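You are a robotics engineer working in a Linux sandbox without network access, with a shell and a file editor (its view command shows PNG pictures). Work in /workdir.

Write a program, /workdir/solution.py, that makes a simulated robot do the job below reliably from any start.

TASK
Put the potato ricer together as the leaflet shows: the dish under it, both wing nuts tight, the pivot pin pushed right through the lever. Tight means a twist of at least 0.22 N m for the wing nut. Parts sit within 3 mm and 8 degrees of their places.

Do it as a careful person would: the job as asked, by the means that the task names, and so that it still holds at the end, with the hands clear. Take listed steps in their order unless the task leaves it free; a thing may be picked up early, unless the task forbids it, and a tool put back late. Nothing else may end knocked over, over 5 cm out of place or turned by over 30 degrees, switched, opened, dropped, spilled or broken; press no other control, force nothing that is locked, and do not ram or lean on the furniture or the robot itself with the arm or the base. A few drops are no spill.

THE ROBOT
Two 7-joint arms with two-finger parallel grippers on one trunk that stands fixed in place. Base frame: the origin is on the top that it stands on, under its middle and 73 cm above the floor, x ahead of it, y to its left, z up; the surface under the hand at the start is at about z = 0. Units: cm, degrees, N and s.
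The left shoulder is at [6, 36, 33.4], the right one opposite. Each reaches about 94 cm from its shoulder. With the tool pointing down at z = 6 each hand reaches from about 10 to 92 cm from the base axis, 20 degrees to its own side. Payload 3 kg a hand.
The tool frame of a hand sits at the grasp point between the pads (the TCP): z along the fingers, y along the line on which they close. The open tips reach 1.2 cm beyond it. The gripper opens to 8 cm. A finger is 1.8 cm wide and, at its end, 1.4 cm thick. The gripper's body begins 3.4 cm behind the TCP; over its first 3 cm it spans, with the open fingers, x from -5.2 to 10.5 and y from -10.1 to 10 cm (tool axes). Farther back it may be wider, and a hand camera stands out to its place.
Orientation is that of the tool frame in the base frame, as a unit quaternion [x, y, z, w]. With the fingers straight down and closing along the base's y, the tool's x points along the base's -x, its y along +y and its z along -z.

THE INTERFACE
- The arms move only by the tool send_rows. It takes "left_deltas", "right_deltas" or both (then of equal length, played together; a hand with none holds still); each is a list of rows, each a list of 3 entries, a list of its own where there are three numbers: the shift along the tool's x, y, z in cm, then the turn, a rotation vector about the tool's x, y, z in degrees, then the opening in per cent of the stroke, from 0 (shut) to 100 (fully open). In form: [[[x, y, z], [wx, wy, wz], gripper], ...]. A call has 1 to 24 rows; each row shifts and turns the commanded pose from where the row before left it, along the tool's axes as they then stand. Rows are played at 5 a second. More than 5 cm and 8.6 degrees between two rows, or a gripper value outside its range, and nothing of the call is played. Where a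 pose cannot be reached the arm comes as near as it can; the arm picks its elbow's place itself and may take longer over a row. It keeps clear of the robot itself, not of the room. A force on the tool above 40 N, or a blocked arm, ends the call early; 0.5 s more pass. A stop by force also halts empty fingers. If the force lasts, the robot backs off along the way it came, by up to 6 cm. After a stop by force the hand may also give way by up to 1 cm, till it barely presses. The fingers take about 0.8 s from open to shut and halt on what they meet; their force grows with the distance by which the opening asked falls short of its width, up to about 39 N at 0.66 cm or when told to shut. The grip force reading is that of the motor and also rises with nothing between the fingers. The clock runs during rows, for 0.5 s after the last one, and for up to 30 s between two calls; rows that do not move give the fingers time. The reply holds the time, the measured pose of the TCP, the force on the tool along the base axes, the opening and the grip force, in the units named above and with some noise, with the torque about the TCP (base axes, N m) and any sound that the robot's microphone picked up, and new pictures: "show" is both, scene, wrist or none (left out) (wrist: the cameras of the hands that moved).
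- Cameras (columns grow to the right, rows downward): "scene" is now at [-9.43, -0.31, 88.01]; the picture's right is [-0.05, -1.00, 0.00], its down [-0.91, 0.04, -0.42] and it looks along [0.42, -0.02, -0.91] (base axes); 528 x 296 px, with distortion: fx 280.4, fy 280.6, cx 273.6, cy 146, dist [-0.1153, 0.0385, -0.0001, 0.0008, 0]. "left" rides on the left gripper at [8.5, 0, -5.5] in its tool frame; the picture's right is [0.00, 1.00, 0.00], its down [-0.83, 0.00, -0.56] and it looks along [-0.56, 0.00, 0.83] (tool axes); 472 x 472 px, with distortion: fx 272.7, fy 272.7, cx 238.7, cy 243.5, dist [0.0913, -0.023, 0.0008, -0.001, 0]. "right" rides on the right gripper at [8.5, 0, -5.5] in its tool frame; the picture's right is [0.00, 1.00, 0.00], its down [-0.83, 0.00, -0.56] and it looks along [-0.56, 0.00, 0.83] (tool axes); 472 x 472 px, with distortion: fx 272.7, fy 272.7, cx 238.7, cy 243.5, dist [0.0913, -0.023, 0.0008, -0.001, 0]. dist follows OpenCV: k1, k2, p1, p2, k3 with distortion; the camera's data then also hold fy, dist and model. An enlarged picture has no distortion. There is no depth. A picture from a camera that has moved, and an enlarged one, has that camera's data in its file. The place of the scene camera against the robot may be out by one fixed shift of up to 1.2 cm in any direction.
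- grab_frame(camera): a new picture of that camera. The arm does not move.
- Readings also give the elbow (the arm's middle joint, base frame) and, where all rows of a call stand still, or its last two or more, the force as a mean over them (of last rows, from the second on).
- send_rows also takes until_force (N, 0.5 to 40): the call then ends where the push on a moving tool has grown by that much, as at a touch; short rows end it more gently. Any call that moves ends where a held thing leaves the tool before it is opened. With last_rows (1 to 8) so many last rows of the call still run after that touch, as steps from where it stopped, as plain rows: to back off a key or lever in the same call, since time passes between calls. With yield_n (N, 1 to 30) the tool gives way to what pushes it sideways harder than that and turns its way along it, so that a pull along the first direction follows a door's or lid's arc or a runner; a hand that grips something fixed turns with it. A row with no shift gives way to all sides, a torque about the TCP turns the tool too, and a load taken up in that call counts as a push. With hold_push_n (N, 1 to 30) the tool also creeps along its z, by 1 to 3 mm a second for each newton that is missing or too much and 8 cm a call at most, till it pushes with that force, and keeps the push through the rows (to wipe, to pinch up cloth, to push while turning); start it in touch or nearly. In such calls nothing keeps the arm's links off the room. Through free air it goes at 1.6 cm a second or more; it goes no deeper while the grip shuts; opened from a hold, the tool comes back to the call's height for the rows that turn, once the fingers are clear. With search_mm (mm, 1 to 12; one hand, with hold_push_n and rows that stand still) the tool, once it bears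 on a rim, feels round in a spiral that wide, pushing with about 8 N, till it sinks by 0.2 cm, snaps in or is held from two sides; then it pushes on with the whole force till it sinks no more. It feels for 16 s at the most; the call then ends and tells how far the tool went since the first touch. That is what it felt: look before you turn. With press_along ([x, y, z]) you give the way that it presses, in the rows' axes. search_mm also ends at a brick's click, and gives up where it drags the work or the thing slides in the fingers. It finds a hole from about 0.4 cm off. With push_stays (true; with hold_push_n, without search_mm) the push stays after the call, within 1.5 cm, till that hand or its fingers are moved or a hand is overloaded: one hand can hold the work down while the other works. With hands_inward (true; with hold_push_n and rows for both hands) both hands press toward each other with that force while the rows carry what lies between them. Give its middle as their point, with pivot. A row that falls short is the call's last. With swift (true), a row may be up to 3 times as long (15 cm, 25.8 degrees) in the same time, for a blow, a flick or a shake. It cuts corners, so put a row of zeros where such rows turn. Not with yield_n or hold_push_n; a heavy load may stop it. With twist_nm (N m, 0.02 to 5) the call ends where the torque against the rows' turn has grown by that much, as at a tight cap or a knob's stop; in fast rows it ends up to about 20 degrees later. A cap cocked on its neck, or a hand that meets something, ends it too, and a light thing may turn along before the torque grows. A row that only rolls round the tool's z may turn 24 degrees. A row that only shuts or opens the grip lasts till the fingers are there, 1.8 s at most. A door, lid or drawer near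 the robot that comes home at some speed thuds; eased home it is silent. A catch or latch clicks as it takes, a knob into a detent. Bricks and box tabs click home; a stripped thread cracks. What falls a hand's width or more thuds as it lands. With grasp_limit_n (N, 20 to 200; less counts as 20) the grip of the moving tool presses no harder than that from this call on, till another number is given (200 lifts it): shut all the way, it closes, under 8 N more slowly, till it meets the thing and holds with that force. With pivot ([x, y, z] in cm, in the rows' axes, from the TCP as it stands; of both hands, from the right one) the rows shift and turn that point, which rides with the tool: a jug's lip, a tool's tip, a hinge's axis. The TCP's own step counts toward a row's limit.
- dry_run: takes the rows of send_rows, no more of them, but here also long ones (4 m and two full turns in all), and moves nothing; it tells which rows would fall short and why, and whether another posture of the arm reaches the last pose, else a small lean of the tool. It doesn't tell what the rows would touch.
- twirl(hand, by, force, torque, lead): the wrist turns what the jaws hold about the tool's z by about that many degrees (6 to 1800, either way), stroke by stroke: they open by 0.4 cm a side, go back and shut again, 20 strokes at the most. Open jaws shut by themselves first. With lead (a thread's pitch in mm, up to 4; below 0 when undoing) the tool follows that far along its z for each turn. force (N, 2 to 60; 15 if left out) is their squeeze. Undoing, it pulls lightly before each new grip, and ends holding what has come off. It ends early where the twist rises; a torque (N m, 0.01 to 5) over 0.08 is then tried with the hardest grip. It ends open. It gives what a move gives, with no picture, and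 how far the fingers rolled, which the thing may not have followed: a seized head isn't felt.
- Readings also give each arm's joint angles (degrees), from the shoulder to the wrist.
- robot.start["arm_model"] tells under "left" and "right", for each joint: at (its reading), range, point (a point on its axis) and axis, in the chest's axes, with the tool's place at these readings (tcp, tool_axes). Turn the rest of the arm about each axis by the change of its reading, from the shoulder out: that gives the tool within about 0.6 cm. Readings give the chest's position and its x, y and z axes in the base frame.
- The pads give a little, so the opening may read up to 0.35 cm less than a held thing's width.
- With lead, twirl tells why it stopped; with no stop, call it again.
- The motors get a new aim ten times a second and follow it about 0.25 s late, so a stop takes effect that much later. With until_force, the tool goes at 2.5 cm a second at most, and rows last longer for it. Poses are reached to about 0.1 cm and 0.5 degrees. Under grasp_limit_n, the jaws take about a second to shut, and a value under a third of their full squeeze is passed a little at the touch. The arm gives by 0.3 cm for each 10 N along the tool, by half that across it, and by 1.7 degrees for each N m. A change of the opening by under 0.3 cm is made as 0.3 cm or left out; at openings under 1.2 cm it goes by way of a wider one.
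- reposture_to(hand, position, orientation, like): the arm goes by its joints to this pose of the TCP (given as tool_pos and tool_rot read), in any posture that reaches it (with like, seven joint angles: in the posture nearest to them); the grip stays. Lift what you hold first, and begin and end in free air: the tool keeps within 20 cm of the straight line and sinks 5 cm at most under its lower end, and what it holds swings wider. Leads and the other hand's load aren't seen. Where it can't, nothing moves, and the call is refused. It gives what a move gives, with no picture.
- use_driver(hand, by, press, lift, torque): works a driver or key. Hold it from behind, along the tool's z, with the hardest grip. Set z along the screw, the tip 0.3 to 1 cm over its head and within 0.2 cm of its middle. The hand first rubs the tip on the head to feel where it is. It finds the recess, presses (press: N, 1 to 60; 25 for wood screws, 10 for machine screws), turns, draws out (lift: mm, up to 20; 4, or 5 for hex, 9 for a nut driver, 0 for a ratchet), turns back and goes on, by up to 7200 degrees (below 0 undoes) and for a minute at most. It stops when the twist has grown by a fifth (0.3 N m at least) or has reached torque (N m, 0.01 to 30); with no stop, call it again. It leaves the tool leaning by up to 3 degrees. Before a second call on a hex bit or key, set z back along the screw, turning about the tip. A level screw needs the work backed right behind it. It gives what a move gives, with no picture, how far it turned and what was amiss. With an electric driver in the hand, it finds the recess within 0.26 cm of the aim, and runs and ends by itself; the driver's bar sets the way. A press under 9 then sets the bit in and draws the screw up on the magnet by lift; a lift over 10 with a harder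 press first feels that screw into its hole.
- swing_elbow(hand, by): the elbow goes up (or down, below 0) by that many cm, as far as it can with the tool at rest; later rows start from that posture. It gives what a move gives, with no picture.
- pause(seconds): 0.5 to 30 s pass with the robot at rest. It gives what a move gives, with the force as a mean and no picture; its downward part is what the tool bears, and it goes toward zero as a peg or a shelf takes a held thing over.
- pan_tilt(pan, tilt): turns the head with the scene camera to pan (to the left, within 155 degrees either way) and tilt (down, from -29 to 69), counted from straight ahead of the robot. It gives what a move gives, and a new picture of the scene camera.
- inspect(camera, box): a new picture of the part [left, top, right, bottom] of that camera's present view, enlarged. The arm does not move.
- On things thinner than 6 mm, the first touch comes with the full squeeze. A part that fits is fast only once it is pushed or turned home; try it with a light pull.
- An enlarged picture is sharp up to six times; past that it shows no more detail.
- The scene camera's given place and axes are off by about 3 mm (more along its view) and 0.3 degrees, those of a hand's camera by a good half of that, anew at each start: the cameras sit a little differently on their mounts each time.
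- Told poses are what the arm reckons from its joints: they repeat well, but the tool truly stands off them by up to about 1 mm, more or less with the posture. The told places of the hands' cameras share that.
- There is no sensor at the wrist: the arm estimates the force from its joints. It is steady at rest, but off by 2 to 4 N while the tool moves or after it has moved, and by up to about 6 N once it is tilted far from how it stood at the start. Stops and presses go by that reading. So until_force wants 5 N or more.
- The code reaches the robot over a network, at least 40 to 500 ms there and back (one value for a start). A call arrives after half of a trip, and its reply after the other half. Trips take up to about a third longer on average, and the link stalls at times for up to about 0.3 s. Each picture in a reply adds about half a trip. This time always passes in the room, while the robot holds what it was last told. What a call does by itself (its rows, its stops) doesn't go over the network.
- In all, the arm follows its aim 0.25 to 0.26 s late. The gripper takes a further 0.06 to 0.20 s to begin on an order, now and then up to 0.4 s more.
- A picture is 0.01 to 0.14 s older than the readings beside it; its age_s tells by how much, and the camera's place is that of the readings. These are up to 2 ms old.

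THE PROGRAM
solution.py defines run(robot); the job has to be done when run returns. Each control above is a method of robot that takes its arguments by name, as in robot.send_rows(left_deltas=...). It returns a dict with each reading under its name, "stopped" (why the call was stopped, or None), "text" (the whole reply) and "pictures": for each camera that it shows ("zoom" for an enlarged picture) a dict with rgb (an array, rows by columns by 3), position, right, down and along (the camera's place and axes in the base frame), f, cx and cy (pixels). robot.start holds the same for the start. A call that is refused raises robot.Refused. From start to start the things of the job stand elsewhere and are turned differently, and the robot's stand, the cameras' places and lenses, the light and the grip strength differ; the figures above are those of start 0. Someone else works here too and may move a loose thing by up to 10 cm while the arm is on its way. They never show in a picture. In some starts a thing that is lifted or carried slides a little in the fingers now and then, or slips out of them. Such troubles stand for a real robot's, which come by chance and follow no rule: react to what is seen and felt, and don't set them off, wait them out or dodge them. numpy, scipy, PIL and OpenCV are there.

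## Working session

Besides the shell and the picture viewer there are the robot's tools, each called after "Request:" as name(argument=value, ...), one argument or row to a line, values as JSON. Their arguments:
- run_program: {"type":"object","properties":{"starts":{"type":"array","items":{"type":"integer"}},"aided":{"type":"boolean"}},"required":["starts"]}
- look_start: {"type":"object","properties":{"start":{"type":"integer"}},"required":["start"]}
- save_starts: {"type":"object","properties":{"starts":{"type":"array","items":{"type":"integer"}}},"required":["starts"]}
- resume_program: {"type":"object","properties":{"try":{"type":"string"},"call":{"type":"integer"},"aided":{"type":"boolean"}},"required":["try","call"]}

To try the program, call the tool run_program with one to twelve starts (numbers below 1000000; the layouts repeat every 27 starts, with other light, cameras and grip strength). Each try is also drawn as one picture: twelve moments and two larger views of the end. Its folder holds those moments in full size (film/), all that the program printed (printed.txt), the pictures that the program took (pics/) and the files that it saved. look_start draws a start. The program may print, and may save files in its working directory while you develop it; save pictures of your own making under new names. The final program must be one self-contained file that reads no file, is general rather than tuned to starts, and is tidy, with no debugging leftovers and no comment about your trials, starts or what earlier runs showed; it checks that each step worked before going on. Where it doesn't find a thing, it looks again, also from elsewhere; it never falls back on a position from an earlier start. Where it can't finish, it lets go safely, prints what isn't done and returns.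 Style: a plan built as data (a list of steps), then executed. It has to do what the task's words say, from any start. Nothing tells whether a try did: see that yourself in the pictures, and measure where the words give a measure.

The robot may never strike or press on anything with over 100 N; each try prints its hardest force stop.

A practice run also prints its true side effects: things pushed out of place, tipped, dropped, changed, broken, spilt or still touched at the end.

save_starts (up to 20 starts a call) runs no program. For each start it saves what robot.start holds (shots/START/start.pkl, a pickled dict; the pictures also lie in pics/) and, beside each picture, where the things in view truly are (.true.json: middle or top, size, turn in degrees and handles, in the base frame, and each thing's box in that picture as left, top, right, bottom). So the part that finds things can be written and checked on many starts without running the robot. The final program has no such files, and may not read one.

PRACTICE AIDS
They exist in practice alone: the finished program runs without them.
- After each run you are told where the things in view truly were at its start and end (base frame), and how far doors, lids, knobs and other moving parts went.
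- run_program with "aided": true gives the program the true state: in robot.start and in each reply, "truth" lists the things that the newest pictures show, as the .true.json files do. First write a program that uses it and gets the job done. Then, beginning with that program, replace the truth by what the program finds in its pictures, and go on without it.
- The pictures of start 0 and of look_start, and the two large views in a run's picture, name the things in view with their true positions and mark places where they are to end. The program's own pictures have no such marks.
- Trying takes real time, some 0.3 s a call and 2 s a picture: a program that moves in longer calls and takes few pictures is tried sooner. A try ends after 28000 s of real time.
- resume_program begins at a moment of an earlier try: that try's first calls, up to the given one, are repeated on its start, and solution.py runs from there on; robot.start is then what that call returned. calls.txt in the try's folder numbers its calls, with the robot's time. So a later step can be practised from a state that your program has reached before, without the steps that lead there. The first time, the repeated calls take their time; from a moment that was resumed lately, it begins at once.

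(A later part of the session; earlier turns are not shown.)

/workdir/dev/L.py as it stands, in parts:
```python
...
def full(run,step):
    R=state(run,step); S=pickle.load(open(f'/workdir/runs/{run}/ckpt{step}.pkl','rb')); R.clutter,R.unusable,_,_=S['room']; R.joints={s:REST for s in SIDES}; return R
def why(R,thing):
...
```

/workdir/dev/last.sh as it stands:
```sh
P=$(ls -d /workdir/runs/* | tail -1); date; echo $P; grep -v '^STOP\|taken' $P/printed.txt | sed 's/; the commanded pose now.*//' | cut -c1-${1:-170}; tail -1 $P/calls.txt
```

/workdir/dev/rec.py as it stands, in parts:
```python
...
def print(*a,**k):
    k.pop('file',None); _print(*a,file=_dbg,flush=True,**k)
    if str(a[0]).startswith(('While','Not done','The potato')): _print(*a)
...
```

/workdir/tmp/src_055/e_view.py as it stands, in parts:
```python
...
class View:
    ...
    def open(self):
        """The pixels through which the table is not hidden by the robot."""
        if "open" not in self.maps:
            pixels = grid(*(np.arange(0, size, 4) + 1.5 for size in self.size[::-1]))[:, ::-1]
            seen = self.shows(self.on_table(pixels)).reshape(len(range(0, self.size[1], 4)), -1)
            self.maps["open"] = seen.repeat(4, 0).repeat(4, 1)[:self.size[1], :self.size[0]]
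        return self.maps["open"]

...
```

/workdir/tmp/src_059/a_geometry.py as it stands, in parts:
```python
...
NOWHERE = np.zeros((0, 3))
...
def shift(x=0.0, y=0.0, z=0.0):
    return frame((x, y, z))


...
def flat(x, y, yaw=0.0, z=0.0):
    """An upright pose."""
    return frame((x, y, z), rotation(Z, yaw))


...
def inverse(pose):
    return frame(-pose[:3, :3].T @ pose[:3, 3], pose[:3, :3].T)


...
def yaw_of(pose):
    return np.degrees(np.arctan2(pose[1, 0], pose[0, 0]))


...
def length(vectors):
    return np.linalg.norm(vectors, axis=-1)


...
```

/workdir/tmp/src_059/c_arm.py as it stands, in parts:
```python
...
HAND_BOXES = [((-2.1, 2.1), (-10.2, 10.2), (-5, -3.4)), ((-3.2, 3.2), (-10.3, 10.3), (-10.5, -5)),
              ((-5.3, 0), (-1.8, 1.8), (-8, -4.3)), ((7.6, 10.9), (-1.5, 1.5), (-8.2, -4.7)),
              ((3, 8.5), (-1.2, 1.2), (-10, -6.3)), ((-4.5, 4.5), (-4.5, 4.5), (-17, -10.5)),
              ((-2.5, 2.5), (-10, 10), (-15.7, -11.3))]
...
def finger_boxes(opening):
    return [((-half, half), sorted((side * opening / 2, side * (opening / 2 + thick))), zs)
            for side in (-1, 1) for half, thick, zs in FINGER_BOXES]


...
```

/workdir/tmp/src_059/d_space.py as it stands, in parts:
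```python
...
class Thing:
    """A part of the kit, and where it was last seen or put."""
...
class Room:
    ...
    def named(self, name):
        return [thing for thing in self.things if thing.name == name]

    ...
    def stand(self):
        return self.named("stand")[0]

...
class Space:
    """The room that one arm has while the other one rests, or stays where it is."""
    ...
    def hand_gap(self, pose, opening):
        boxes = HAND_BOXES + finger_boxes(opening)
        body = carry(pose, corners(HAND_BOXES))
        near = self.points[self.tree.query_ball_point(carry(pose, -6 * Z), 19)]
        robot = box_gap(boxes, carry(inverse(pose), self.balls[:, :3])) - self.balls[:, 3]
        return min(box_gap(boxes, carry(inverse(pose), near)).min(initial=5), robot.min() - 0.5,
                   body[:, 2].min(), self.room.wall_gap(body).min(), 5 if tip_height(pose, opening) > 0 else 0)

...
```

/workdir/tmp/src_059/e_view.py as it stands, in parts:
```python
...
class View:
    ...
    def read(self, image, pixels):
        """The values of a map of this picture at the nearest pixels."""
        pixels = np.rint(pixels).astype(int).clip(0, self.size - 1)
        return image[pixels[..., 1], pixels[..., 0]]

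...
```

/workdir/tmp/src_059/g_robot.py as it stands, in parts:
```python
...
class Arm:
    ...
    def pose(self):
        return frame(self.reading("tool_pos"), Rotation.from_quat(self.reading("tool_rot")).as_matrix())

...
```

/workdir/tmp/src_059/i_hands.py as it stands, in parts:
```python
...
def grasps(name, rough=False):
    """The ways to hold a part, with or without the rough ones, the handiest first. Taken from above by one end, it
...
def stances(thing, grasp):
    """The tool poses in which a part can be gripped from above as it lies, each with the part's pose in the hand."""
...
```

```bash
cd /workdir && cat dev/src/h_eyes.py; cat dev/src/b_models.py
```

```text
# ---------------------------------------------------------------- looking

KIT = ["dish", "bridge", "cradle", "lever", "pin", "sieve", "barrel", "plunger", "spacer", "spacer", "nut", "nut"]
TABLE = ((-8, -85), (90, 85))
LOOKOUTS = [(16, 58), (42, 48), (14, 0), (42, 0), (42, -48), (16, -58)]
LOOKOUT_HEIGHT = 42.0
CLOSE_LOOK_HEIGHT = 30.0
HEAD_TILT = 64
LEAST_FROM_AFAR = {"leaflet": 0.25, "pin": 0.12, "nut": 0.14}
CLEAR_MATCH = 0.5
FAIR_MATCH = 0.3
POOR_MATCH = 0.2
ON_STAND = np.array([0.4, 0.4, 0.1, 0.2, 0.2, 1.5])

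# How a part may turn as the fingers shut on it and take its weight.
SETTLING = {"cradle": dict(yaws=range(-8, 9, 2), leans=(-1.5, 0, 1.5)), "nut": dict(yaws=range(-16, 17, 4)),
            "pin": dict(swivel=1)}

# How far a part that sits in its place may seem to be shifted along its axes and turned about them.
SNUG = (0.4, 0.4, 0.4, 4.5, 4.5, 4)
PLAY = {"bridge": (0.4, 0.4, 0.4, 13, 4, 4), "nut": (0.4, 0.4, 0.4, 5, 5, 8), "lever": (0.3, 1.3, 0.1, 1, 4, 2)}


def play_of(thing):
    return np.array(PLAY.get(thing.name, SNUG))


def sits(thing, seat):
    """Whether a part is at a seat, give or take its play there."""
    error = untwist(inverse(thing.nearest(seat, thing.pose)) @ thing.pose)
    return np.less(np.abs(error), play_of(thing) + 0.2)[:5].all()


class Eyes:
    """Keeps the places of the things up to date."""

    def __init__(self, body, arms):
        self.body, self.room, self.arms = body, body.room, arms
        self.mistaken = []
        self.vain_searches = 0

    def mosaic(self, camera, wide, low, high):
        """A plan view of a rectangle of the table, put together from enlarged pictures."""
        pixels = wide.project(grid(*zip(low, high), [0]))
        first, last = pixels.min(0).clip(0, wide.size), pixels.max(0).clip(0, wide.size)
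        span = wide.size * wide.focus[0] / (480 + 4.2 * wide.eye[2])
        counts = np.ceil((last - first) / span / 0.95).clip(1).astype(int)
        corners = grid(*(np.linspace(*each) for each in zip(first, last - span, counts)))
        tiles = [View(self.body.zoom(camera, np.array([corner, corner + span])), wide.pose, wide.balls, wide.hand)
                 for corner in corners]
        return plan_view(tiles, low, high, 9)

    def overview(self):
        """The table as the head's camera sees it."""
        for arm in self.arms.values():
            arm.rest()
        picture = self.body.lenses["scene"] = self.body.call("pan_tilt", pan=0, tilt=HEAD_TILT)["pictures"]["scene"]
        wide = View(picture, balls=self.room.screens(np.array(picture["position"])), hand=FIXTURES.shapes)
        return self.mosaic("scene", wide, *TABLE)

    def overlook(self, target, height):
        """Bring a hand's camera to look at a point from so much higher up: the arm, or None."""
        middle, options = target + (np.clip(32 - target[0], -14, 16), 0, height), []
        for side in (side for side in SIDES if not self.arms[side].held):
            space = Space(self.room, side)
            for eye, yaw in itertools.product(middle + grid((-5, 5), (-10, 0, 10), [0]), range(0, 360, 30)):
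                along = unit(target - eye)
                right = unit(np.cross(along, rotation(Z, yaw) @ X))
                camera = frame(eye, np.array([right, np.cross(along, right), along]).T)
                options.append(space.follow([camera @ inverse(MOUNT)], FULL_OPENING))
        way = cheapest(options)
        if way is None:
            return None
        arm = self.arms[way.side]
        self.arms[other(arm.side)].rest()
        arm.swing(way.posture)
        if arm.opening < FULL_OPENING:
            arm.grip(FULL_OPENING)
        return arm

    def lookout(self, x, y):
        """The table round a spot as a hand's camera sees it from high up: a list of one view, or of none."""
        aside = 8 * min(1, self.vain_searches) * rotation(Z, 137 * self.vain_searches) @ X
        arm = self.overlook((x, y, 0) + aside, LOOKOUT_HEIGHT)
        return [self.mosaic(arm.side, arm.view(), (x - 25, y - 30), (x + 25, y + 30))] if arm else []

    def recognise(self, views, thing, known, ways, spread, strictness=1.0):
        """The poses in which the views show a part, the best first; it is more likely within some spread of its own."""
        def likelihood(pose):
            errors = sum(thing.name == name and length(pose[:2, 3] - spot) < 2 for name, spot in self.mistaken)
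            return 0.6 ** errors / (1 + max(0, length((pose - thing.pose)[:2, 3]) / spread - 1) ** 2)

        least = strictness * LEAST_FROM_AFAR.get(thing.name, 0.17)
        return [pose for score, pose in identify(views, thing, known, ways, likelihood) if score > least]

    def add(self, views, name, near, spread):
        """Note a part that stands upright in the views; tells whether there is one."""
        thing = Thing(name, near)
        poses = self.recognise(views, thing, self.room.present(), thing.attitudes()[:1], spread)
        self.room.things += [thing.at(pose) for pose in poses[:1]]
        return bool(poses)

    def survey(self):
        """Find the leaflet, the kit and the free places on the table."""
        self.room.things = []
        views = [self.overview()]
        if not (self.add(views, "stand", shift(30), 100) and self.add(views, "leaflet", self.room.stand.pose, 50)):
            raise self.not_found("stand or its leaflet")
        stand, missing = self.room.stand, KIT
        spots = sorted(LOOKOUTS, key=lambda spot: length(spot - stand.pose[:2, 3]))
        for group in (spots[:4], spots[4:]):
            if missing:
                views += [view for spot in sorted(group, key=LOOKOUTS.index) for view in self.lookout(*spot)]
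                stand.pose = confirm(views, stand, self.room.present(stand)).pose
                missing = [name for name in missing if not self.add(views, name, stand.pose, 50)]
        self.room.clutter, self.room.unusable = chart(views, self.room.things)
        for thing in (Thing(name, stand.pose) for name in missing):
            if not self.sift(thing, self.recognise(views, thing, self.room.present(), thing.attitudes(), 50, 0.4)):
                raise self.not_found(thing.name)
            self.room.things.append(thing)

    def seek(self, thing):
        """Find a part that is not where it was thought to be; others near it may have moved as well."""
        near, views = thing.pose[:2, 3], []
        whole, parts = (self.room.assembly(), self.room.fitted()) if thing.name == "stand" else (thing, [])
        whole, spots = whole.at(whole.pose), [near] + sorted(LOOKOUTS, key=lambda spot: length(spot - near))
        for group, strictness in ((spots[:1], 1), (spots[1:2], 1), (spots[2:4], 1), (spots[4:], 1 if parts else 0.4)):
            views += [view for spot in group for view in self.lookout(*spot)]
            for each in self.room.loose():
                if each is not thing and not each.lost and not self.is_held(each) and views:
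                    self.review(views, each)
            poses = self.recognise(views, whole, self.room.present(thing, *parts), whole.attitudes(), 30, strictness)
            if parts and poses:
                self.room.put(thing, poses[0])
                return
            if self.sift(thing, poses):
                return
        thing.pose = whole.pose
        raise self.not_found(thing.name)

    def not_found(self, name):
        """The trouble to raise after a search in vain; the next one is made from other spots."""
        self.vain_searches += 1
        return Trouble(f"the {name} was not found")

    def sift(self, thing, poses):
        """Go through the first few poses where a part may be; tells whether a close look has found it at one."""
        for pose in poses[:3]:
            thing.pose, thing.lost = pose, False
            if self.verify(thing):
                return True
        return False

    def verify(self, thing):
        """Look at a part from near by, where a hand can get there; tells whether it still counts as found."""
        arm = self.overlook(thing.pose[:3, 3], CLOSE_LOOK_HEIGHT)
        return arm is None or self.locate(arm, thing)

    def miss(self, thing):
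        """Note that a part is not where it seemed to be."""
        self.mistaken.append((thing.name, thing.pose[:2, 3]))
        thing.lost = True

    def is_held(self, thing):
        return any(arm.held is thing for arm in self.arms.values())

    def review(self, views, thing):
        """Follow a part that has been pushed, if its place is in plain view and empty."""
        known = self.room.present(thing)
        shown = max(view.shows(thing.cloud(), known).mean() for view in views)
        if shown > 0.9 and confirm(views, thing, known).score < 0.1:
            for pose in self.recognise(views, thing, known, thing.attitudes(), 10)[:1]:
                self.room.put(thing, pose)

    def locate(self, arm, thing):
        """Find a part exactly, from close above where it was thought to be; tells whether it is there."""
        view, others = arm.look(thing.cloud(), 2.5), self.room.present(thing)
        if thing.cloud()[:, 2].min() > 1:
            match = fit(view, thing, others, (0.7, 0.7, 0.7, 0), PERCHED)
        else:
            match = fit_resting(view, thing, others, 1.5, 10)
            if match.score < CLEAR_MATCH:
                middle = carry(thing.pose, thing.model.middle)
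                starts = turned_starts(thing, middle, thing.attitudes()) if thing.name in ("nut", "pin") else [
                    thing.at(frame(middle) @ turn(Z, yaw) @ frame(-middle) @ thing.pose) for yaw in (-25, 25)]
                match = best([match] + [fit_resting(view, each, others, 1.5, 19) for each in starts])
            rivals = [fit_resting(view, each, others, 1, 10) for each in thing.at(match.pose).lookalikes()]
            if any(overlap(thing.at(match.pose), each.cloud()) > 0.05 for each in others):
                rivals += [fit_propped(view, thing.at(each.pose)) for each in [match] + rivals]
            match = max([match] + rivals, key=lambda each: each.score + perforation(view, thing.at(each.pose)))
        if match.score < FAIR_MATCH:
            print("not located", thing.name, round(match.score, 2))  # DEBUG
            self.miss(thing)
            return False
        self.room.put(thing, match.pose)
        note("located", thing, match.score)  # DEBUG
        return True

    def still_there(self, arm, thing):
        """Whether a part has stayed where it was while the fingers came down round it."""
        view, others = arm.look(thing.cloud(), 1.2), self.room.present(thing)
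        match = fit(view, thing, others, (0.4, 0.4, 0.4, 0), PERCHED / 3, certain=True)
        print("there", thing.name, untwist(inverse(thing.pose) @ match.pose), round(match.score, 2), mark())  # DEBUG
        return match.score > POOR_MATCH

    def gauge_hold(self, arm):
        """Measure how the held part sits in the fingers; tells whether that is much as it was thought.
        The lever is left out: the camera has it edge on."""
        thing, before = arm.held, arm.hold
        if thing.name == "lever":
            return True
        view, others = arm.look(thing.cloud(), 1.2), self.room.present(thing)
        match = fit_held(view, thing, others, arm.pose, (0.06, 0.7), **SETTLING.get(thing.name, {}))
        slid = fit_held(view, thing.at(match.pose), others, arm.pose, (0.7, 0.7))
        match = slid if slid.score > 1.06 * match.score else match
        if match.score < FAIR_MATCH:
            slid = fit_held(view, thing, others, arm.pose, (1.4, 1.4), rolls=range(-48, 49, 12))
            match = slid if slid.score > 1.2 * match.score + 0.08 else match
        print("hold", thing.name, untwist(inverse(arm.pose) @ match.pose @ inverse(before)), round(match.score, 2))  # DEBUG
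        if match.score > 0.1:
            thing.pose, arm.hold = match.pose, inverse(arm.pose) @ match.pose
        note("held", thing, match.score)  # DEBUG
        return np.less(apart(inverse(before), inverse(arm.hold)), (0.5, 4)).all()

    def gauge_stand(self, arm, guide, seat):
        """Correct the place of the stand, and of all that is on it, by a guide that has its seat on it.
        One of the posts may be hidden, so these only refine what the whole stand shows.
        If the guide does not show well, make sure at least that the assembly has not been moved."""
        stand = self.room.stand
        thing = Thing(guide, stand.pose @ seat)
        others = [each for each in self.room.present(stand) if each.name != guide]
        view, reach = arm.look(thing.cloud(), 1.5), np.array([0.7, 0.7, 0, 2 * bool(thing.model.symmetry)])
        match = fit(view, stand if guide == "posts" else thing, others, reach, ON_STAND)
        if guide == "posts":
            match = fit(view, thing.at(level(match.pose)), others, reach / 7, ON_STAND / 4)
        print("guide", guide, untwist(inverse(thing.pose) @ match.pose), round(match.score, 2))  # DEBUG
        if match.score < FAIR_MATCH:
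            thing, others = self.room.assembly(), self.room.present(stand, *self.room.fitted())
            view = arm.look(thing.cloud(), 1.5)
            match = best(fit(view, thing, others, (size, size, 0, 4 * size), ON_STAND * (size, size, 1, 1, 1, size),
                             certain=True) for size in (0.5, 2.5))
            print("whole", untwist(inverse(thing.pose) @ match.pose), round(match.score, 2))  # DEBUG
            if match.score < FAIR_MATCH:
                self.seek(stand)
                raise Trouble("the stand was not seen where it was thought to be")
            if np.less(apart(thing.pose, match.pose), (0.35, 2)).all():
                return
        self.room.put(stand, level(match.pose) @ inverse(level(thing.pose)) @ stand.pose)
        note("stand", stand, match.score)  # DEBUG

    def gauge_nut(self, arm, nut):
        """Measure where a wing nut sits on its stud, and how it is turned."""
        view, doubt = arm.look(nut.cloud(), 1.2), np.array([0.3, 0.3, 0.5, 0.5, 0.5, 20])
        starts = [nut.at(nut.pose @ turn(Z, yaw)) for yaw in range(0, 180, 30)]
        match = best(fit(view, each, [], (0.5, 0.5, 0.9, 16), doubt) for each in starts)
        print("nut", untwist(inverse(nut.pose) @ match.pose), match.pose[2, 3].round(2), round(match.score, 2))  # DEBUG
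        if match.score < FAIR_MATCH:
            self.seek(self.room.stand)
            raise Trouble("the wing nut was not seen on its stud")
        nut.pose = shift(z=match.pose[2, 3]) @ level(match.pose)
        note("nut", nut, match.score)  # DEBUG

    def gauge_lever(self, arm, lever):
        """Measure where the lever lies along its slots."""
        view, doubt = arm.look(lever.cloud(), 1), np.array([0.2, 0.6, 0.02, 0.1, 0.1, 0.5])
        match = fit(view, lever, self.room.present(), (0.2, 1.5, 0, 0), doubt, certain=True)
        print("lever", untwist(inverse(lever.pose) @ match.pose), round(match.score, 2))  # DEBUG
        if match.score > FAIR_MATCH:
            lever.pose = lever.pose @ shift(y=(inverse(lever.pose) @ match.pose)[1, 3])
        note("lever", lever, match.score)  # DEBUG

    def find_on_stand(self, arm, thing, rise):
        """Where a part is that has either slid to its seat, or stopped up to rise above it, or caught on one side."""
        view, others = arm.look(np.vstack([thing.cloud(), thing.cloud() + rise * Z]), 1), self.room.present(thing)
        play = play_of(thing)
        starts = [thing.at(thing.pose @ turn(X, tilt)) for tilt in spaced(-play[3], play[3], 10)]
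        seated = best(fit(view, each, others, (*0.8 * play[:3], 0), 0.5 * play) for each in starts)
        print("seat", thing.name, untwist(inverse(thing.pose) @ seated.pose), round(seated.score, 2))  # DEBUG
        if seated.score > 1.2 * CLEAR_MATCH:
            return seated
        poses = [shift(z=height) @ thing.pose for height in spaced(0, rise + 1, 1.5)]
        if thing.name in ("cradle", "bridge"):
            poses += [thing.pose @ shift(z=1.3) @ turn(Y, tilt) for tilt in (-10, 10)]
        reach = (1, 1, 0.8, 6 * bool(thing.model.symmetry))
        perched = best(fit(view, thing.at(pose), others, reach, PERCHED) for pose in poses)
        print("perched", thing.name, untwist(inverse(thing.pose) @ perched.pose), round(perched.score, 2))  # DEBUG
        return perched if perched.score > 1.3 * seated.score + 0.1 else seated

    def viewpoints(self, arm, thing):
        """Arms that look at a part, one after another: this one where it is, then higher up, then any from aside."""
        yield arm
        if arm.attempt(shift(z=5) @ arm.pose):
            yield arm
        yield from filter(None, [self.overlook(carry(thing.pose, thing.model.middle), CLOSE_LOOK_HEIGHT)])

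    def check_seat(self, arm, thing, rise=0.0, least=POOR_MATCH):
        """Make sure that a part that was let go sits in its place, with further looks if in doubt."""
        match = NO_MATCH
        for arm in self.viewpoints(arm, thing):
            match = best([self.find_on_stand(arm, thing, rise), match])
            if match.score > least and sits(thing.at(match.pose), thing.pose):
                note("seated", thing, match.score)  # DEBUG
                return
        thing.pose, thing.lost = thing.pose if match.score < least else match.pose, match.score < least
        raise Trouble(f"the {thing.name} does not sit in its place")


# ---------------------------------------------------------------- the kit

POST = 7.0
SHOULDER_HEIGHT = 15.8
STUD_HEIGHT = 18.4
POSTS = [shift(-POST), shift(POST)]
ALONG_X = turn(Y, 90)
PIVOT = shift(0, 5.1, 3.7)
LEVER_EYE = shift(0, 9.05, 0.9)
WING = [(0.62, 1), (0.9, 0), (1.8, 0.75), (1.8, 1.7), (1.55, 2), (1.15, 2)]

MODELS = {
    "stand": Model(
        [block((-9.42, 9.42), (-5.67, 5.67), (0.08, 1.42), "red"), Tube(4.2, 4.55, 1.42, 1.8, "red")]
        + [Tube(0, 0.6, 1.42, SHOULDER_HEIGHT, "grey", post) for post in POSTS]
        + [Tube(0, 0.37, SHOULDER_HEIGHT, STUD_HEIGHT - 0.1, "grey", post) for post in POSTS], symmetry=2),
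    "post": Model([Tube(0, 0.6, 10, SHOULDER_HEIGHT, "grey"),
                   Tube(0, 0.37, SHOULDER_HEIGHT, STUD_HEIGHT - 0.1, "grey")],
                  [(0.29, shift(z=STUD_HEIGHT))], symmetry=0),
    "dish": Model([Tube(3.6, 3.85, 0, 4.3, "blue", flare=0.267), Tube(0, 3.8, 0, 0.5, "blue")],
                  [(3.53, shift(z=0.5))], symmetry=0),
    "spacer": Model([Tube(0.68, 1.17, 0, 5.5, "black")], symmetry=0),
    "cradle": Model(
        [Tube(4.1, 4.77, 0, 0.97, "red"), Tube(3.42, 4.2, 0, 0.3, "red")]
        + [Tube(0.68, 1.38, 0, 0.97, "red", post) for post in POSTS]
        + [block(xs, (-0.98, 0.98), (0, 0.97), "red") for xs in ((-6, -4.6), (4.6, 6))], symmetry=2),
    "sieve": Model([Tube(3.72, 3.99, 0, 1.97, "grey"), Tube(0, 3.9, 0, 0.3, "holes")], symmetry=0),
    "barrel": Model([Tube(3.37, 3.63, 0, 5.97, "grey")], symmetry=0),
    "plunger": Model([Tube(0, 3.27, 0, 1, "grey"), Tube(0, 0.6, 1, 10.7, "grey"),
                      Tube(0, 0.38, 10.7, 10.9, "grey")], symmetry=0),
    "bridge": Model(
        [block((-8.5, 8.5), (-1.29, 1.29), (0, 1), "red"), block((-1.17, 1.17), (-5.7, 6.4), (0, 1), "red"),
         block((-1.17, 1.17), (-5.7, -4.5), (1, 2.8), "red"), block((-1.17, 1.17), (4.2, 6.4), (1, 2.8), "red"),
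         block((-1.17, 1.17), (6.07, 6.4), (2.8, 3.6), "red"),
         Tube(0.45, 1.1, 0.45, 1.17, "red", PIVOT @ ALONG_X), Tube(0, 1.1, -1.45, -0.45, "red", PIVOT @ ALONG_X)]
        + [block(xs, (-5.7, -4.5), (2.8, 4.1), "red") for xs in ((-1.17, -0.45), (0.45, 1.17))],
        [(0.68, shift(z=1))] + [(0.46, post @ shift(z=1)) for post in POSTS]),
    "nut": Model([Tube(0.43, 0.92, 0, 1, "grey")]
                 + [Prism(WING, -0.24, 0.24, "grey", turn(Z, yaw) @ turn(X, 90)) for yaw in (0, 180)], symmetry=2),
    "lever": Model([block((-1.2, 1.2), (-9.85, -3.3), (0, 1.8), "black"),
                    block((-0.4, 0.4), (-3.3, 8.5), (0, 1.8), "grey"),
                    Tube(0.45, 0.9, -0.4, 0.4, "grey", LEVER_EYE @ ALONG_X)]),
    "pin": Model([octagon(2, 0, 2.2, "brass", shift(z=1) @ ALONG_X),
                  Tube(0, 0.385, -2.3, 0, "grey", shift(z=1) @ ALONG_X)]),
    "leaflet": Model([block((-21, 21), (0, 30.5), (0, 0.3), "print", turn(X, 60))]),
}
MODELS["posts"] = joined([MODELS["post"].moved(post) for post in POSTS], symmetry=2)

# The turn that brings a part that is the same either way up on to itself.
FLIPS = {"spacer": shift(z=5.5) @ turn(X, 180), "barrel": shift(z=5.97) @ turn(X, 180),
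         "lever": shift(z=1.8) @ turn(Y, 180)}

# The turn that leaves a part looking much the same from above, though it is not.
LOOKALIKES = {"pin": [shift(2.2) @ turn(Z, 180)], "sieve": [shift(z=1.97) @ turn(X, 180)],
              "cradle": [shift(z=0.97) @ turn(X, 180)], "dish": [shift(z=4.3) @ turn(X, 180)]}

# How a part may lie after a fall: its turn from upright, and its symmetry about the vertical then.
TIPPED = {"spacer": [(turn(Y, 90), 2)], "barrel": [(turn(Y, 90), 2)], "plunger": [(turn(Y, 105.4), 1)],
          "pin": [(turn(Y, 90), 8)], "lever": [(turn(Y, 90), 1)], "cradle": [(turn(X, 180), 2)],
          "sieve": [(turn(X, 180), 0)], "dish": [(turn(Y, 75), 1), (turn(X, 180), 0)],
          "nut": [(turn(X, 90) @ turn(Z, roll), 1) for roll in (0, -22, 22)] + [(turn(X, 124), 1)]}

# How a fallen part may be let go where the hand cannot lean far enough to stand it up in one go.
HALFWAY = {"nut": [turn(X, tilt) for tilt in (35, 90, 124)], "sieve": [turn(Y, -70), turn(Y, 180)],
           "dish": [turn(Y, -64), turn(Y, 180)], "cradle": [turn(Y, -60), turn(Y, 180)]}

# Where the fingers close on a part: how much the grip is disliked, the turn about z, the point after that turn, the
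# lean about x, the width that the fingers meet along y, and their opening before.
GRIPS = {
    "dish": [(0, 0, (0, 4.72, 3.7), -14, 0.45, 2.5)],
    "spacer": [(0, 0, (0, 0, 5.1), 0, 2.32, 4.2)],
    "cradle": [(abs(yaw) / 8, yaw, (0, 4.4, 1.35), 0, 0.75, 3.0) for yaw in (0, -25, 25, -50, 50)],
    "sieve": [(0, 0, (0, 3.85, 2.1), 0, 0.33, 2.0)],
    "barrel": [(0, 0, (0, 3.5, 5.4), 0, 0.35, 2.0), (20, 0, (0, 0, 5.4), 0, 7.26, 8.0)],
    "plunger": [(0, 0, (0, 0, 10), 0, 1.15, 3.4), (10, 0, (0, 0, 7.5), 0, 1.15, 3.4)],
    "bridge": [(0, 90, (-2.8, 0, 1.35), 0, 2.32, 4.2), (2, 90, (2.7, 0, 1.75), 0, 2.32, 4.2),
               (12, 90, (-5.1, 0, 2.6), 0, 2.32, 4.2)],
    "nut": [(0, 0, (0, 0, 1.35), 0, 1.8, 4.4), (8, 90, (0, 0, 1.35), 0, 3.6, 5.4)],
    "lever": [(0, 90, (0.6, 0, 1.5), 0, 0.78, 3.0), (8, 90, (-4.6, 0, 1.5), 0, 2.4, 4.4),
              (16, 90, (5, 0, 1.5), 0, 0.78, 3.0)] + [(20, 90, (-5.5, 0, 0.9), lean, 1.8, 4.0) for lean in (-90, 90)],
    "pin": [(0, 0, (1.3, 0, 1.35), 0, 2.0, 4.0), (10, 90, (0, 0.1, 1.35), 0, 4.6, 6.4)],
}

# The fingers stand upright with their tips this high, so as to close on a low wall and not on the ledge at its foot.
LEDGES = {"cradle": 0.46}

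# Grips that serve to shift a part on the table, but let it swivel when it is pushed on to the stand.
ROUGH_GRIPS = {
    "cradle": [(12, 90, (0, 6.2, 1.35), 0, 4.4, 6.4), (20, 0, (POST, 0, 1.35), 0, 2.7, 4.6)],
    "bridge": [(cost, 0, (side * x, 0, 1.35), 0, 2.58, 4.4)
               for cost, x in ((4, 2.9), (7, 4.6), (20, 7.3)) for side in (-1, 1)],
    "nut": [(150, 0, (0, 0, 0.9), lean, 1.6, 4.8) for lean in (-107, 107)],
}

# Rough grips for setting a fallen part upright, with the pitches at which the hand comes from its side or from below.
RIGHTING_GRIPS = {
    "nut": [((0, 90, (0, 0, 1.35), 0, 3.6, 5.4), range(45, 166, 15))],
    "sieve": [((0, 0, (2, 0, 0.2), 0, 7.8, 8.0), (152,))],
    "dish": [((0, 0, (2.2, 0, -0.2), 0, 7.8, 8.0), (140,))],
    "cradle": [((0, 0, (POST + 0.2, 0, -0.6), 0, 2.7, 4.6), (135, 150))],
}


@functools.lru_cache(None)
def attitudes(name, model):
    """The ways in which a part can rest on the table, upright first: its pose and its model in a level frame."""
    found = [(np.eye(4), model)]
    for pose, symmetry in TIPPED.get(name, []):
        points = carry(pose, model.edges(1e3 * pose[0, :3], 0.1)[0])
        low, high = points.min(0), points.max(0)
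        pose = shift(*-(low + high)[:2] / 2, -low[2]) @ pose
        found.append((pose, model.moved(pose, symmetry)))
    return found
```

View /workdir/runs/059_start1015/film.png

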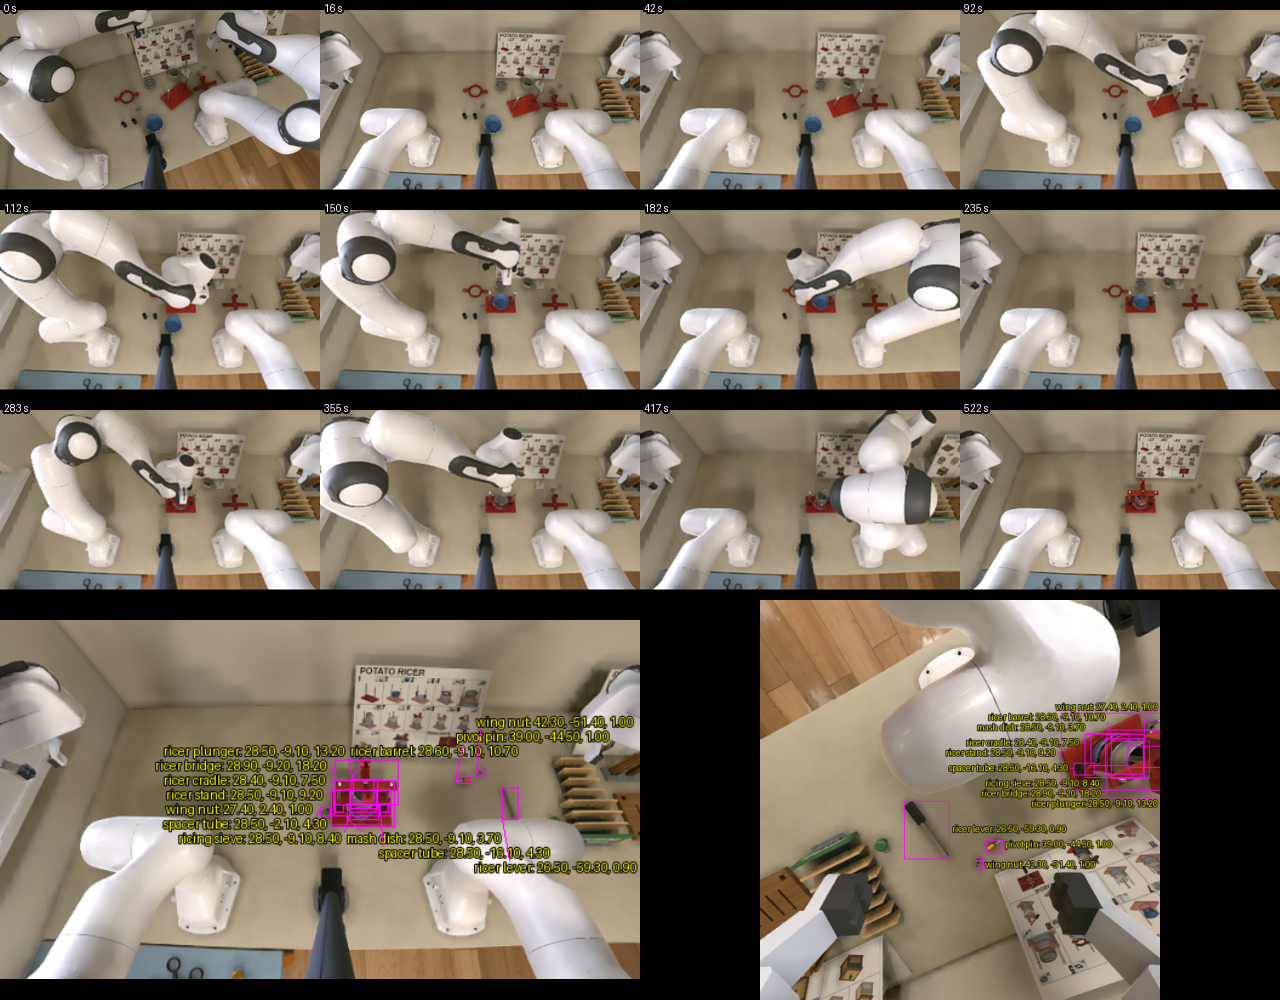

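```bash
cd /workdir && for r in runs/0[45]*; do f=$r/printed.txt; [ -f $f ] && grep -H "While trying\|Not done" $f | sed 's/While trying to [^:]*: //; s/runs\///; s/\/printed.txt//' | cut -c1-130 | uniq -c; done | awk '{$1=$1};1' | tail -120; cat tmp/p4.py
```

```text
1 041_start58:the bridge slipped out of the right hand.
1 041_start60:the cradle slipped out of the right hand.
1 041_start60:the plunger was not seen between the fingers.
1 041_start60:the fingers met something on the way to the bridge.
1 041_start60:the lever slipped out of the right hand.
1 041_start62:the lever slipped out of the right hand.
2 041_start69:the barrel slipped out of the left hand.
2 041_start75:the fingers caught on something beside the wing nut.
1 041_start75:the wing nut was not seen on its stud.
2 041_start75:the fingers caught on something beside the wing nut.
2 041_start75:the wing nut was not seen on its stud.
1 041_start75:the fingers lost the wing nut.
1 041_start75:Not done: tighten the first wing nut; put on the second wing nut; tighten the second wing nut; lay the lever in the br
1 041_start79:the sieve slipped out of the right hand.
7 041_start79:the fingers met something on the way to the sieve.
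1 041_start79:Not done: put the sieve in the cradle; put the barrel in the sieve; put the plunger in the barrel; put the bridge on t
1 041_start92:found no way to bring the pin to its place.
1 042_start1:the sieve slipped out of the left hand.
1 042_start1:the cradle slipped out of the left hand.
1 042_start1:the fingers did not close properly on the cradle.
1 042_start1:the fingers met something on the way to the cradle.
2 042_start1:the fingers did not close properly on the cradle.
1 042_start3:the fingers did not close properly on the cradle.
3 044_start79:the fingers did not close properly on the sieve.
5 044_start79:no hand can get at the sieve.
1 044_start79:Not done: put the sieve in the cradle; put the barrel in the sieve; put the plunger in the barrel; put the bridge on t
8 045_start79:the sieve was not found.
1 045_start79:Not done: put the sieve in the cradle; put the barrel in the sieve; put the plunger in the barrel; put the bridge on t
1 046_start100:the cradle was not seen between the fingers.
1 046_start100:no free way for the left arm.
1 046_start101:the plunger slipped out of the right hand.
1 046_start101:the stand was not seen where it was thought to be.
1 046_start102:the fingers met something on the way to the bridge.
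1 046_start103:the fingers did not close properly on the cradle.
1 046_start103:the bridge slipped out of the right hand.
1 046_start104:the sieve slipped out of the left hand.
1 046_start106:the nut slipped out of the right hand.
1 046_start107:the cradle does not go down to its seat.
2 046_start107:no free way for the left arm.
1 046_start108:the spacer slipped out of the right hand.
1 046_start108:the pin slipped out of the left hand.
1 046_start108:the pin slipped out of the right hand.
1 046_start109:the right hand was held up.
1 046_start109:the pin was not seen between the fingers.
1 048_start109:the bridge slipped out of the right hand.
7 048_start109:the bridge was not found.
1 048_start109:Not done: put the bridge on the posts; put on the first wing nut; tighten the first wing nut; put on the second wing
8 051_start79:the sieve was not found.
1 051_start79:Not done: put the sieve in the cradle; put the barrel in the sieve; put the plunger in the barrel; put the bridge on t
1 054_start79:Not done: put the sieve in the cradle; put the barrel in the sieve; put the plunger in the barrel; put the bridge on t
1 056_start1000:the cradle slipped out of the right hand.
1 056_start1000:the sieve was not seen between the fingers.
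1 056_start1002:the bridge slipped out of the right hand.
1 056_start1002:no free way for the left arm.
1 056_start1002:the pin slipped out of the right hand.
1 056_start1005:the fingers met something on the way to the bridge.
1 056_start1007:the cradle does not go down to its seat.
2 056_start1007:reposture_to was refused: it found no way there; nothing moved.
2 056_start1007:the cradle does not go down to its seat.
2 056_start1008:not found: nut.
1 057_start1007:the cradle does not go down to its seat.
2 057_start1007:found no way to bring the cradle to its place.
1 057_start1007:the cradle does not go down to its seat.
2 057_start1008:not found: nut.
1 058_start1018:the pin does not go into its hole.
1 059_start1008:the pin does not go into its hole.
1 059_start1012:the cradle slipped out of the right hand.
1 059_start1012:the cradle slipped out of the left hand.
1 059_start1012:the bridge slipped out of the right hand.
1 059_start1013:the fingers met something on the way to the cradle.
8 059_start1015:no hand can get at the nut.
1 059_start1015:Not done (no hand can get at the nut): put on the first wing nut; tighten the first wing nut; put on the second wing
1 059_start1016:the pin does not go into its hole.
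1 059_start1017:no hand can get at the nut.
exec(open('/workdir/dev/L.py').read())
R=full('057_start1007',6); t=R.named('cradle')[0]; t.pose=flat(26,26,-81)
H=Hands(R,{},None); goal=Goal(t.alike(R.stand.pose@SEATS['cradle']),STUD_HEIGHT-7.05+HOVER)
t0=time.time()
for p in H.free_places(t,NOWHERE): print(p[:2,3],round(yaw_of(p)),end=' '); H.plan(t.at(p),goal,[t])
print(time.time()-t0)
```

```bash
cd /workdir && cat > tmp/q1.py <<'EOF'
exec(open('/workdir/dev/L.py').read())
R=full('059_start1015',11)
for t in R.things: print(t.name,t.pose[:3,3],round(yaw_of(t.pose)),t.fitted)
nut=min(R.named('nut'),key=lambda t:length(t.pose[:3,3]-R.stand.pose[:3,3]))
print(inverse(R.stand.pose)@nut.pose)
why(R,nut)
print(HAND_BOXES, finger_boxes(4.4))
EOF
python3 tmp/q1.py; grep -n "site\|aside\|While" runs/059_start1017/dbg.txt
```

```text
stand [28.35 -9.24  0.  ] -89 False
leaflet [ 49.73 -27.9    0.  ] -91 False
dish [28.35 -9.24  1.5 ] -90 True
bridge [28.35 -9.24 15.8 ] -89 True
cradle [28.35 -9.24  7.05] -89 True
lever [ 26.52 -59.23   0.  ] -86 False
pin [ 39.15 -44.4    0.  ] -79 False
sieve [28.35 -9.24  7.4 ] -90 True
barrel [28.35 -9.24  7.7 ] -90 True
plunger [28.35 -9.24  7.7 ] -10 True
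spacer [ 28.43 -16.24   1.5 ] 50 True
spacer [28.28 -2.25  1.5 ] 71 True
nut [27.47  2.51  0.  ] 129 False
nut [ 42.18 -51.44   0.  ] 129 False
[[ -0.79   0.61   0.   -11.76]
 [ -0.61  -0.79   0.    -0.76]
 [  0.     0.     1.     0.  ]
 [  0.     0.     0.     1.  ]]
-0.3 left cost 2 hand 0.0 joint 11 arm 1.4 own 21.6 [27.47  2.51  1.65] [ 153.  -58. -117.  149. -115.   45.   78.]
-0.3 left cost 2 hand 0.0 joint 13 arm 1.4 own 24.4 [27.47  2.51  1.65] [  60.   26.   -1.  159.    5.  -20. -177.]
-0.3 left cost 8 hand 0.0 joint 19 arm 5.0 own 20.4 [27.47  2.51  1.76] [ 142.  -72. -118.  155. -142.   54.   84.]
-0.3 left cost 8 hand 0.0 joint 19 arm 5.0 own 20.4 [27.47  2.51  1.76] [ 142.  -72. -118.  155. -142.   54.  -96.]
-0.3 left cost 16 hand 0.0 joint 28 arm 3.8 own 21.3 [27.47  2.51  1.76] [-38.  71.  60. 145. -74.  35. -57.]
[((-2.1, 2.1), (-10.2, 10.2), (-5, -3.4)), ((-3.2, 3.2), (-10.3, 10.3), (-10.5, -5)), ((-5.3, 0), (-1.8, 1.8), (-8, -4.3)), ((7.6, 10.9), (-1.5, 1.5), (-8.2, -4.7)), ((3, 8.5), (-1.2, 1.2), (-10, -6.3)), ((-4.5, 4.5), (-4.5, 4.5), (-17, -10.5)), ((-2.5, 2.5), (-10, 10), (-15.7, -11.3))] [((-0.95, 0.95), [-3.6500000000000004, -2.2], (-0.7, 1.2)), ((-1.05, 1.05), [-4.2, -2.2], (-1.5, -0.7)), ((-1.1, 1.1), [-4.9, -2.2], (-3.4, -1.5)), ((-0.95, 0.95), [2.2, 3.6500000000000004], (-0.7, 1.2)), ((-1.05, 1.05), [2.2, 4.2], (-1.5, -0.7)), ((-1.1, 1.1), [2.2, 4.9], (-3.4, -1.5))]
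20:site 8.8 [25.73  0.15] 86 ['dish']
32:aside dish [40. 22.] 0 #76 cpu 63
33:site 4.8 [25.73  0.15] 86 []
186:While trying to put on the first wing nut: no hand can get at the nut.
```

```bash
cd /workdir && cat > tmp/q2.py <<'EOF'
exec(open('/workdir/dev/L.py').read())
R=full('059_start1015',11)
R.things=[t for t in R.things if t.fitted or t.name in('stand','leaflet')]; R.clutter=NOWHERE
S=Space(R,'left')
def ok(t,m=0.35):
    for g in grasps(t.name):
        if g.cost>30: continue
        for end,_ in stances(t,g):
            if min(S.hand_gap(shift(z=h)@end,g.opening) for h in(0,6))>m: return True
    return False
for name in ('nut','pin'):
    print(name)
    for y in np.arange(0,15.1,1.5):
        row=''
        for x in np.arange(0,19.6,1.5):
            if x<10.5 and y<7: row+='  .'; continue
            row+='%3d'%sum(ok(Thing(name,R.stand.pose@flat(x,-y,yaw))) for yaw in range(0,180,20))
        print('%5.1f'%y,row)
EOF
time python3 tmp/q2.py
```

```text
nut
  0.0   .  .  .  .  .  .  .  0  3  9  9  9  9  9
  1.5   .  .  .  .  .  .  .  0  3  9  9  9  9  9
  3.0   .  .  .  .  .  .  .  0  2  9  9  9  9  9
  4.5   .  .  .  .  .  .  .  2  5  7  9  9  9  9
  6.0   .  .  .  .  .  .  .  2  4  5  7  6  8  9
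  7.5   1  1  1  1  1  2  5  4  4  6  5  6  8  9
  9.0   7  7  6  6  6  7  3  6  5  6  6  8  8  8
 10.5   9  9  9  9  9  8  7  8  4  6  6  8  4  3
 12.0   9  9  9  9  9  8  9  7  9  6  9  4  0  0
 13.5   9  9  9  9  9  9  9  9  8  8  3  0  0  0
 15.0   8  8  9  9  9  9  9  9  9  5  1  0  0  0
pin
  0.0   .  .  .  .  .  .  .  1  5  8  9  9  9  9
  1.5   .  .  .  .  .  .  .  1  5  8  9  9  9  9
  3.0   .  .  .  .  .  .  .  1  4  8  9  8  8  9
  4.5   .  .  .  .  .  .  .  2  4  6  9  9  9  9
  6.0   .  .  .  .  .  .  .  2  5  5  6  7  8  9
  7.5   1  1  1  1  1  2  3  2  2  6  5  7  7  9
  9.0   3  3  3  3  3  5  3  6  4  5  6  7  9  6
 10.5   9  9  9  9  9  9  6  5  6  5  6  8  6  5
 12.0   9  9  9  9  9  9  8  8  8  7  7  6  2  1
 13.5   9  9  9  9  9  9  9  9  9  8  6  2  0  0
 15.0   8  8  9  9  9  9  9  9  8  6  3  0  0  0
real	3m6.166s
user	2m33.434s
sys	0m32.704s
```

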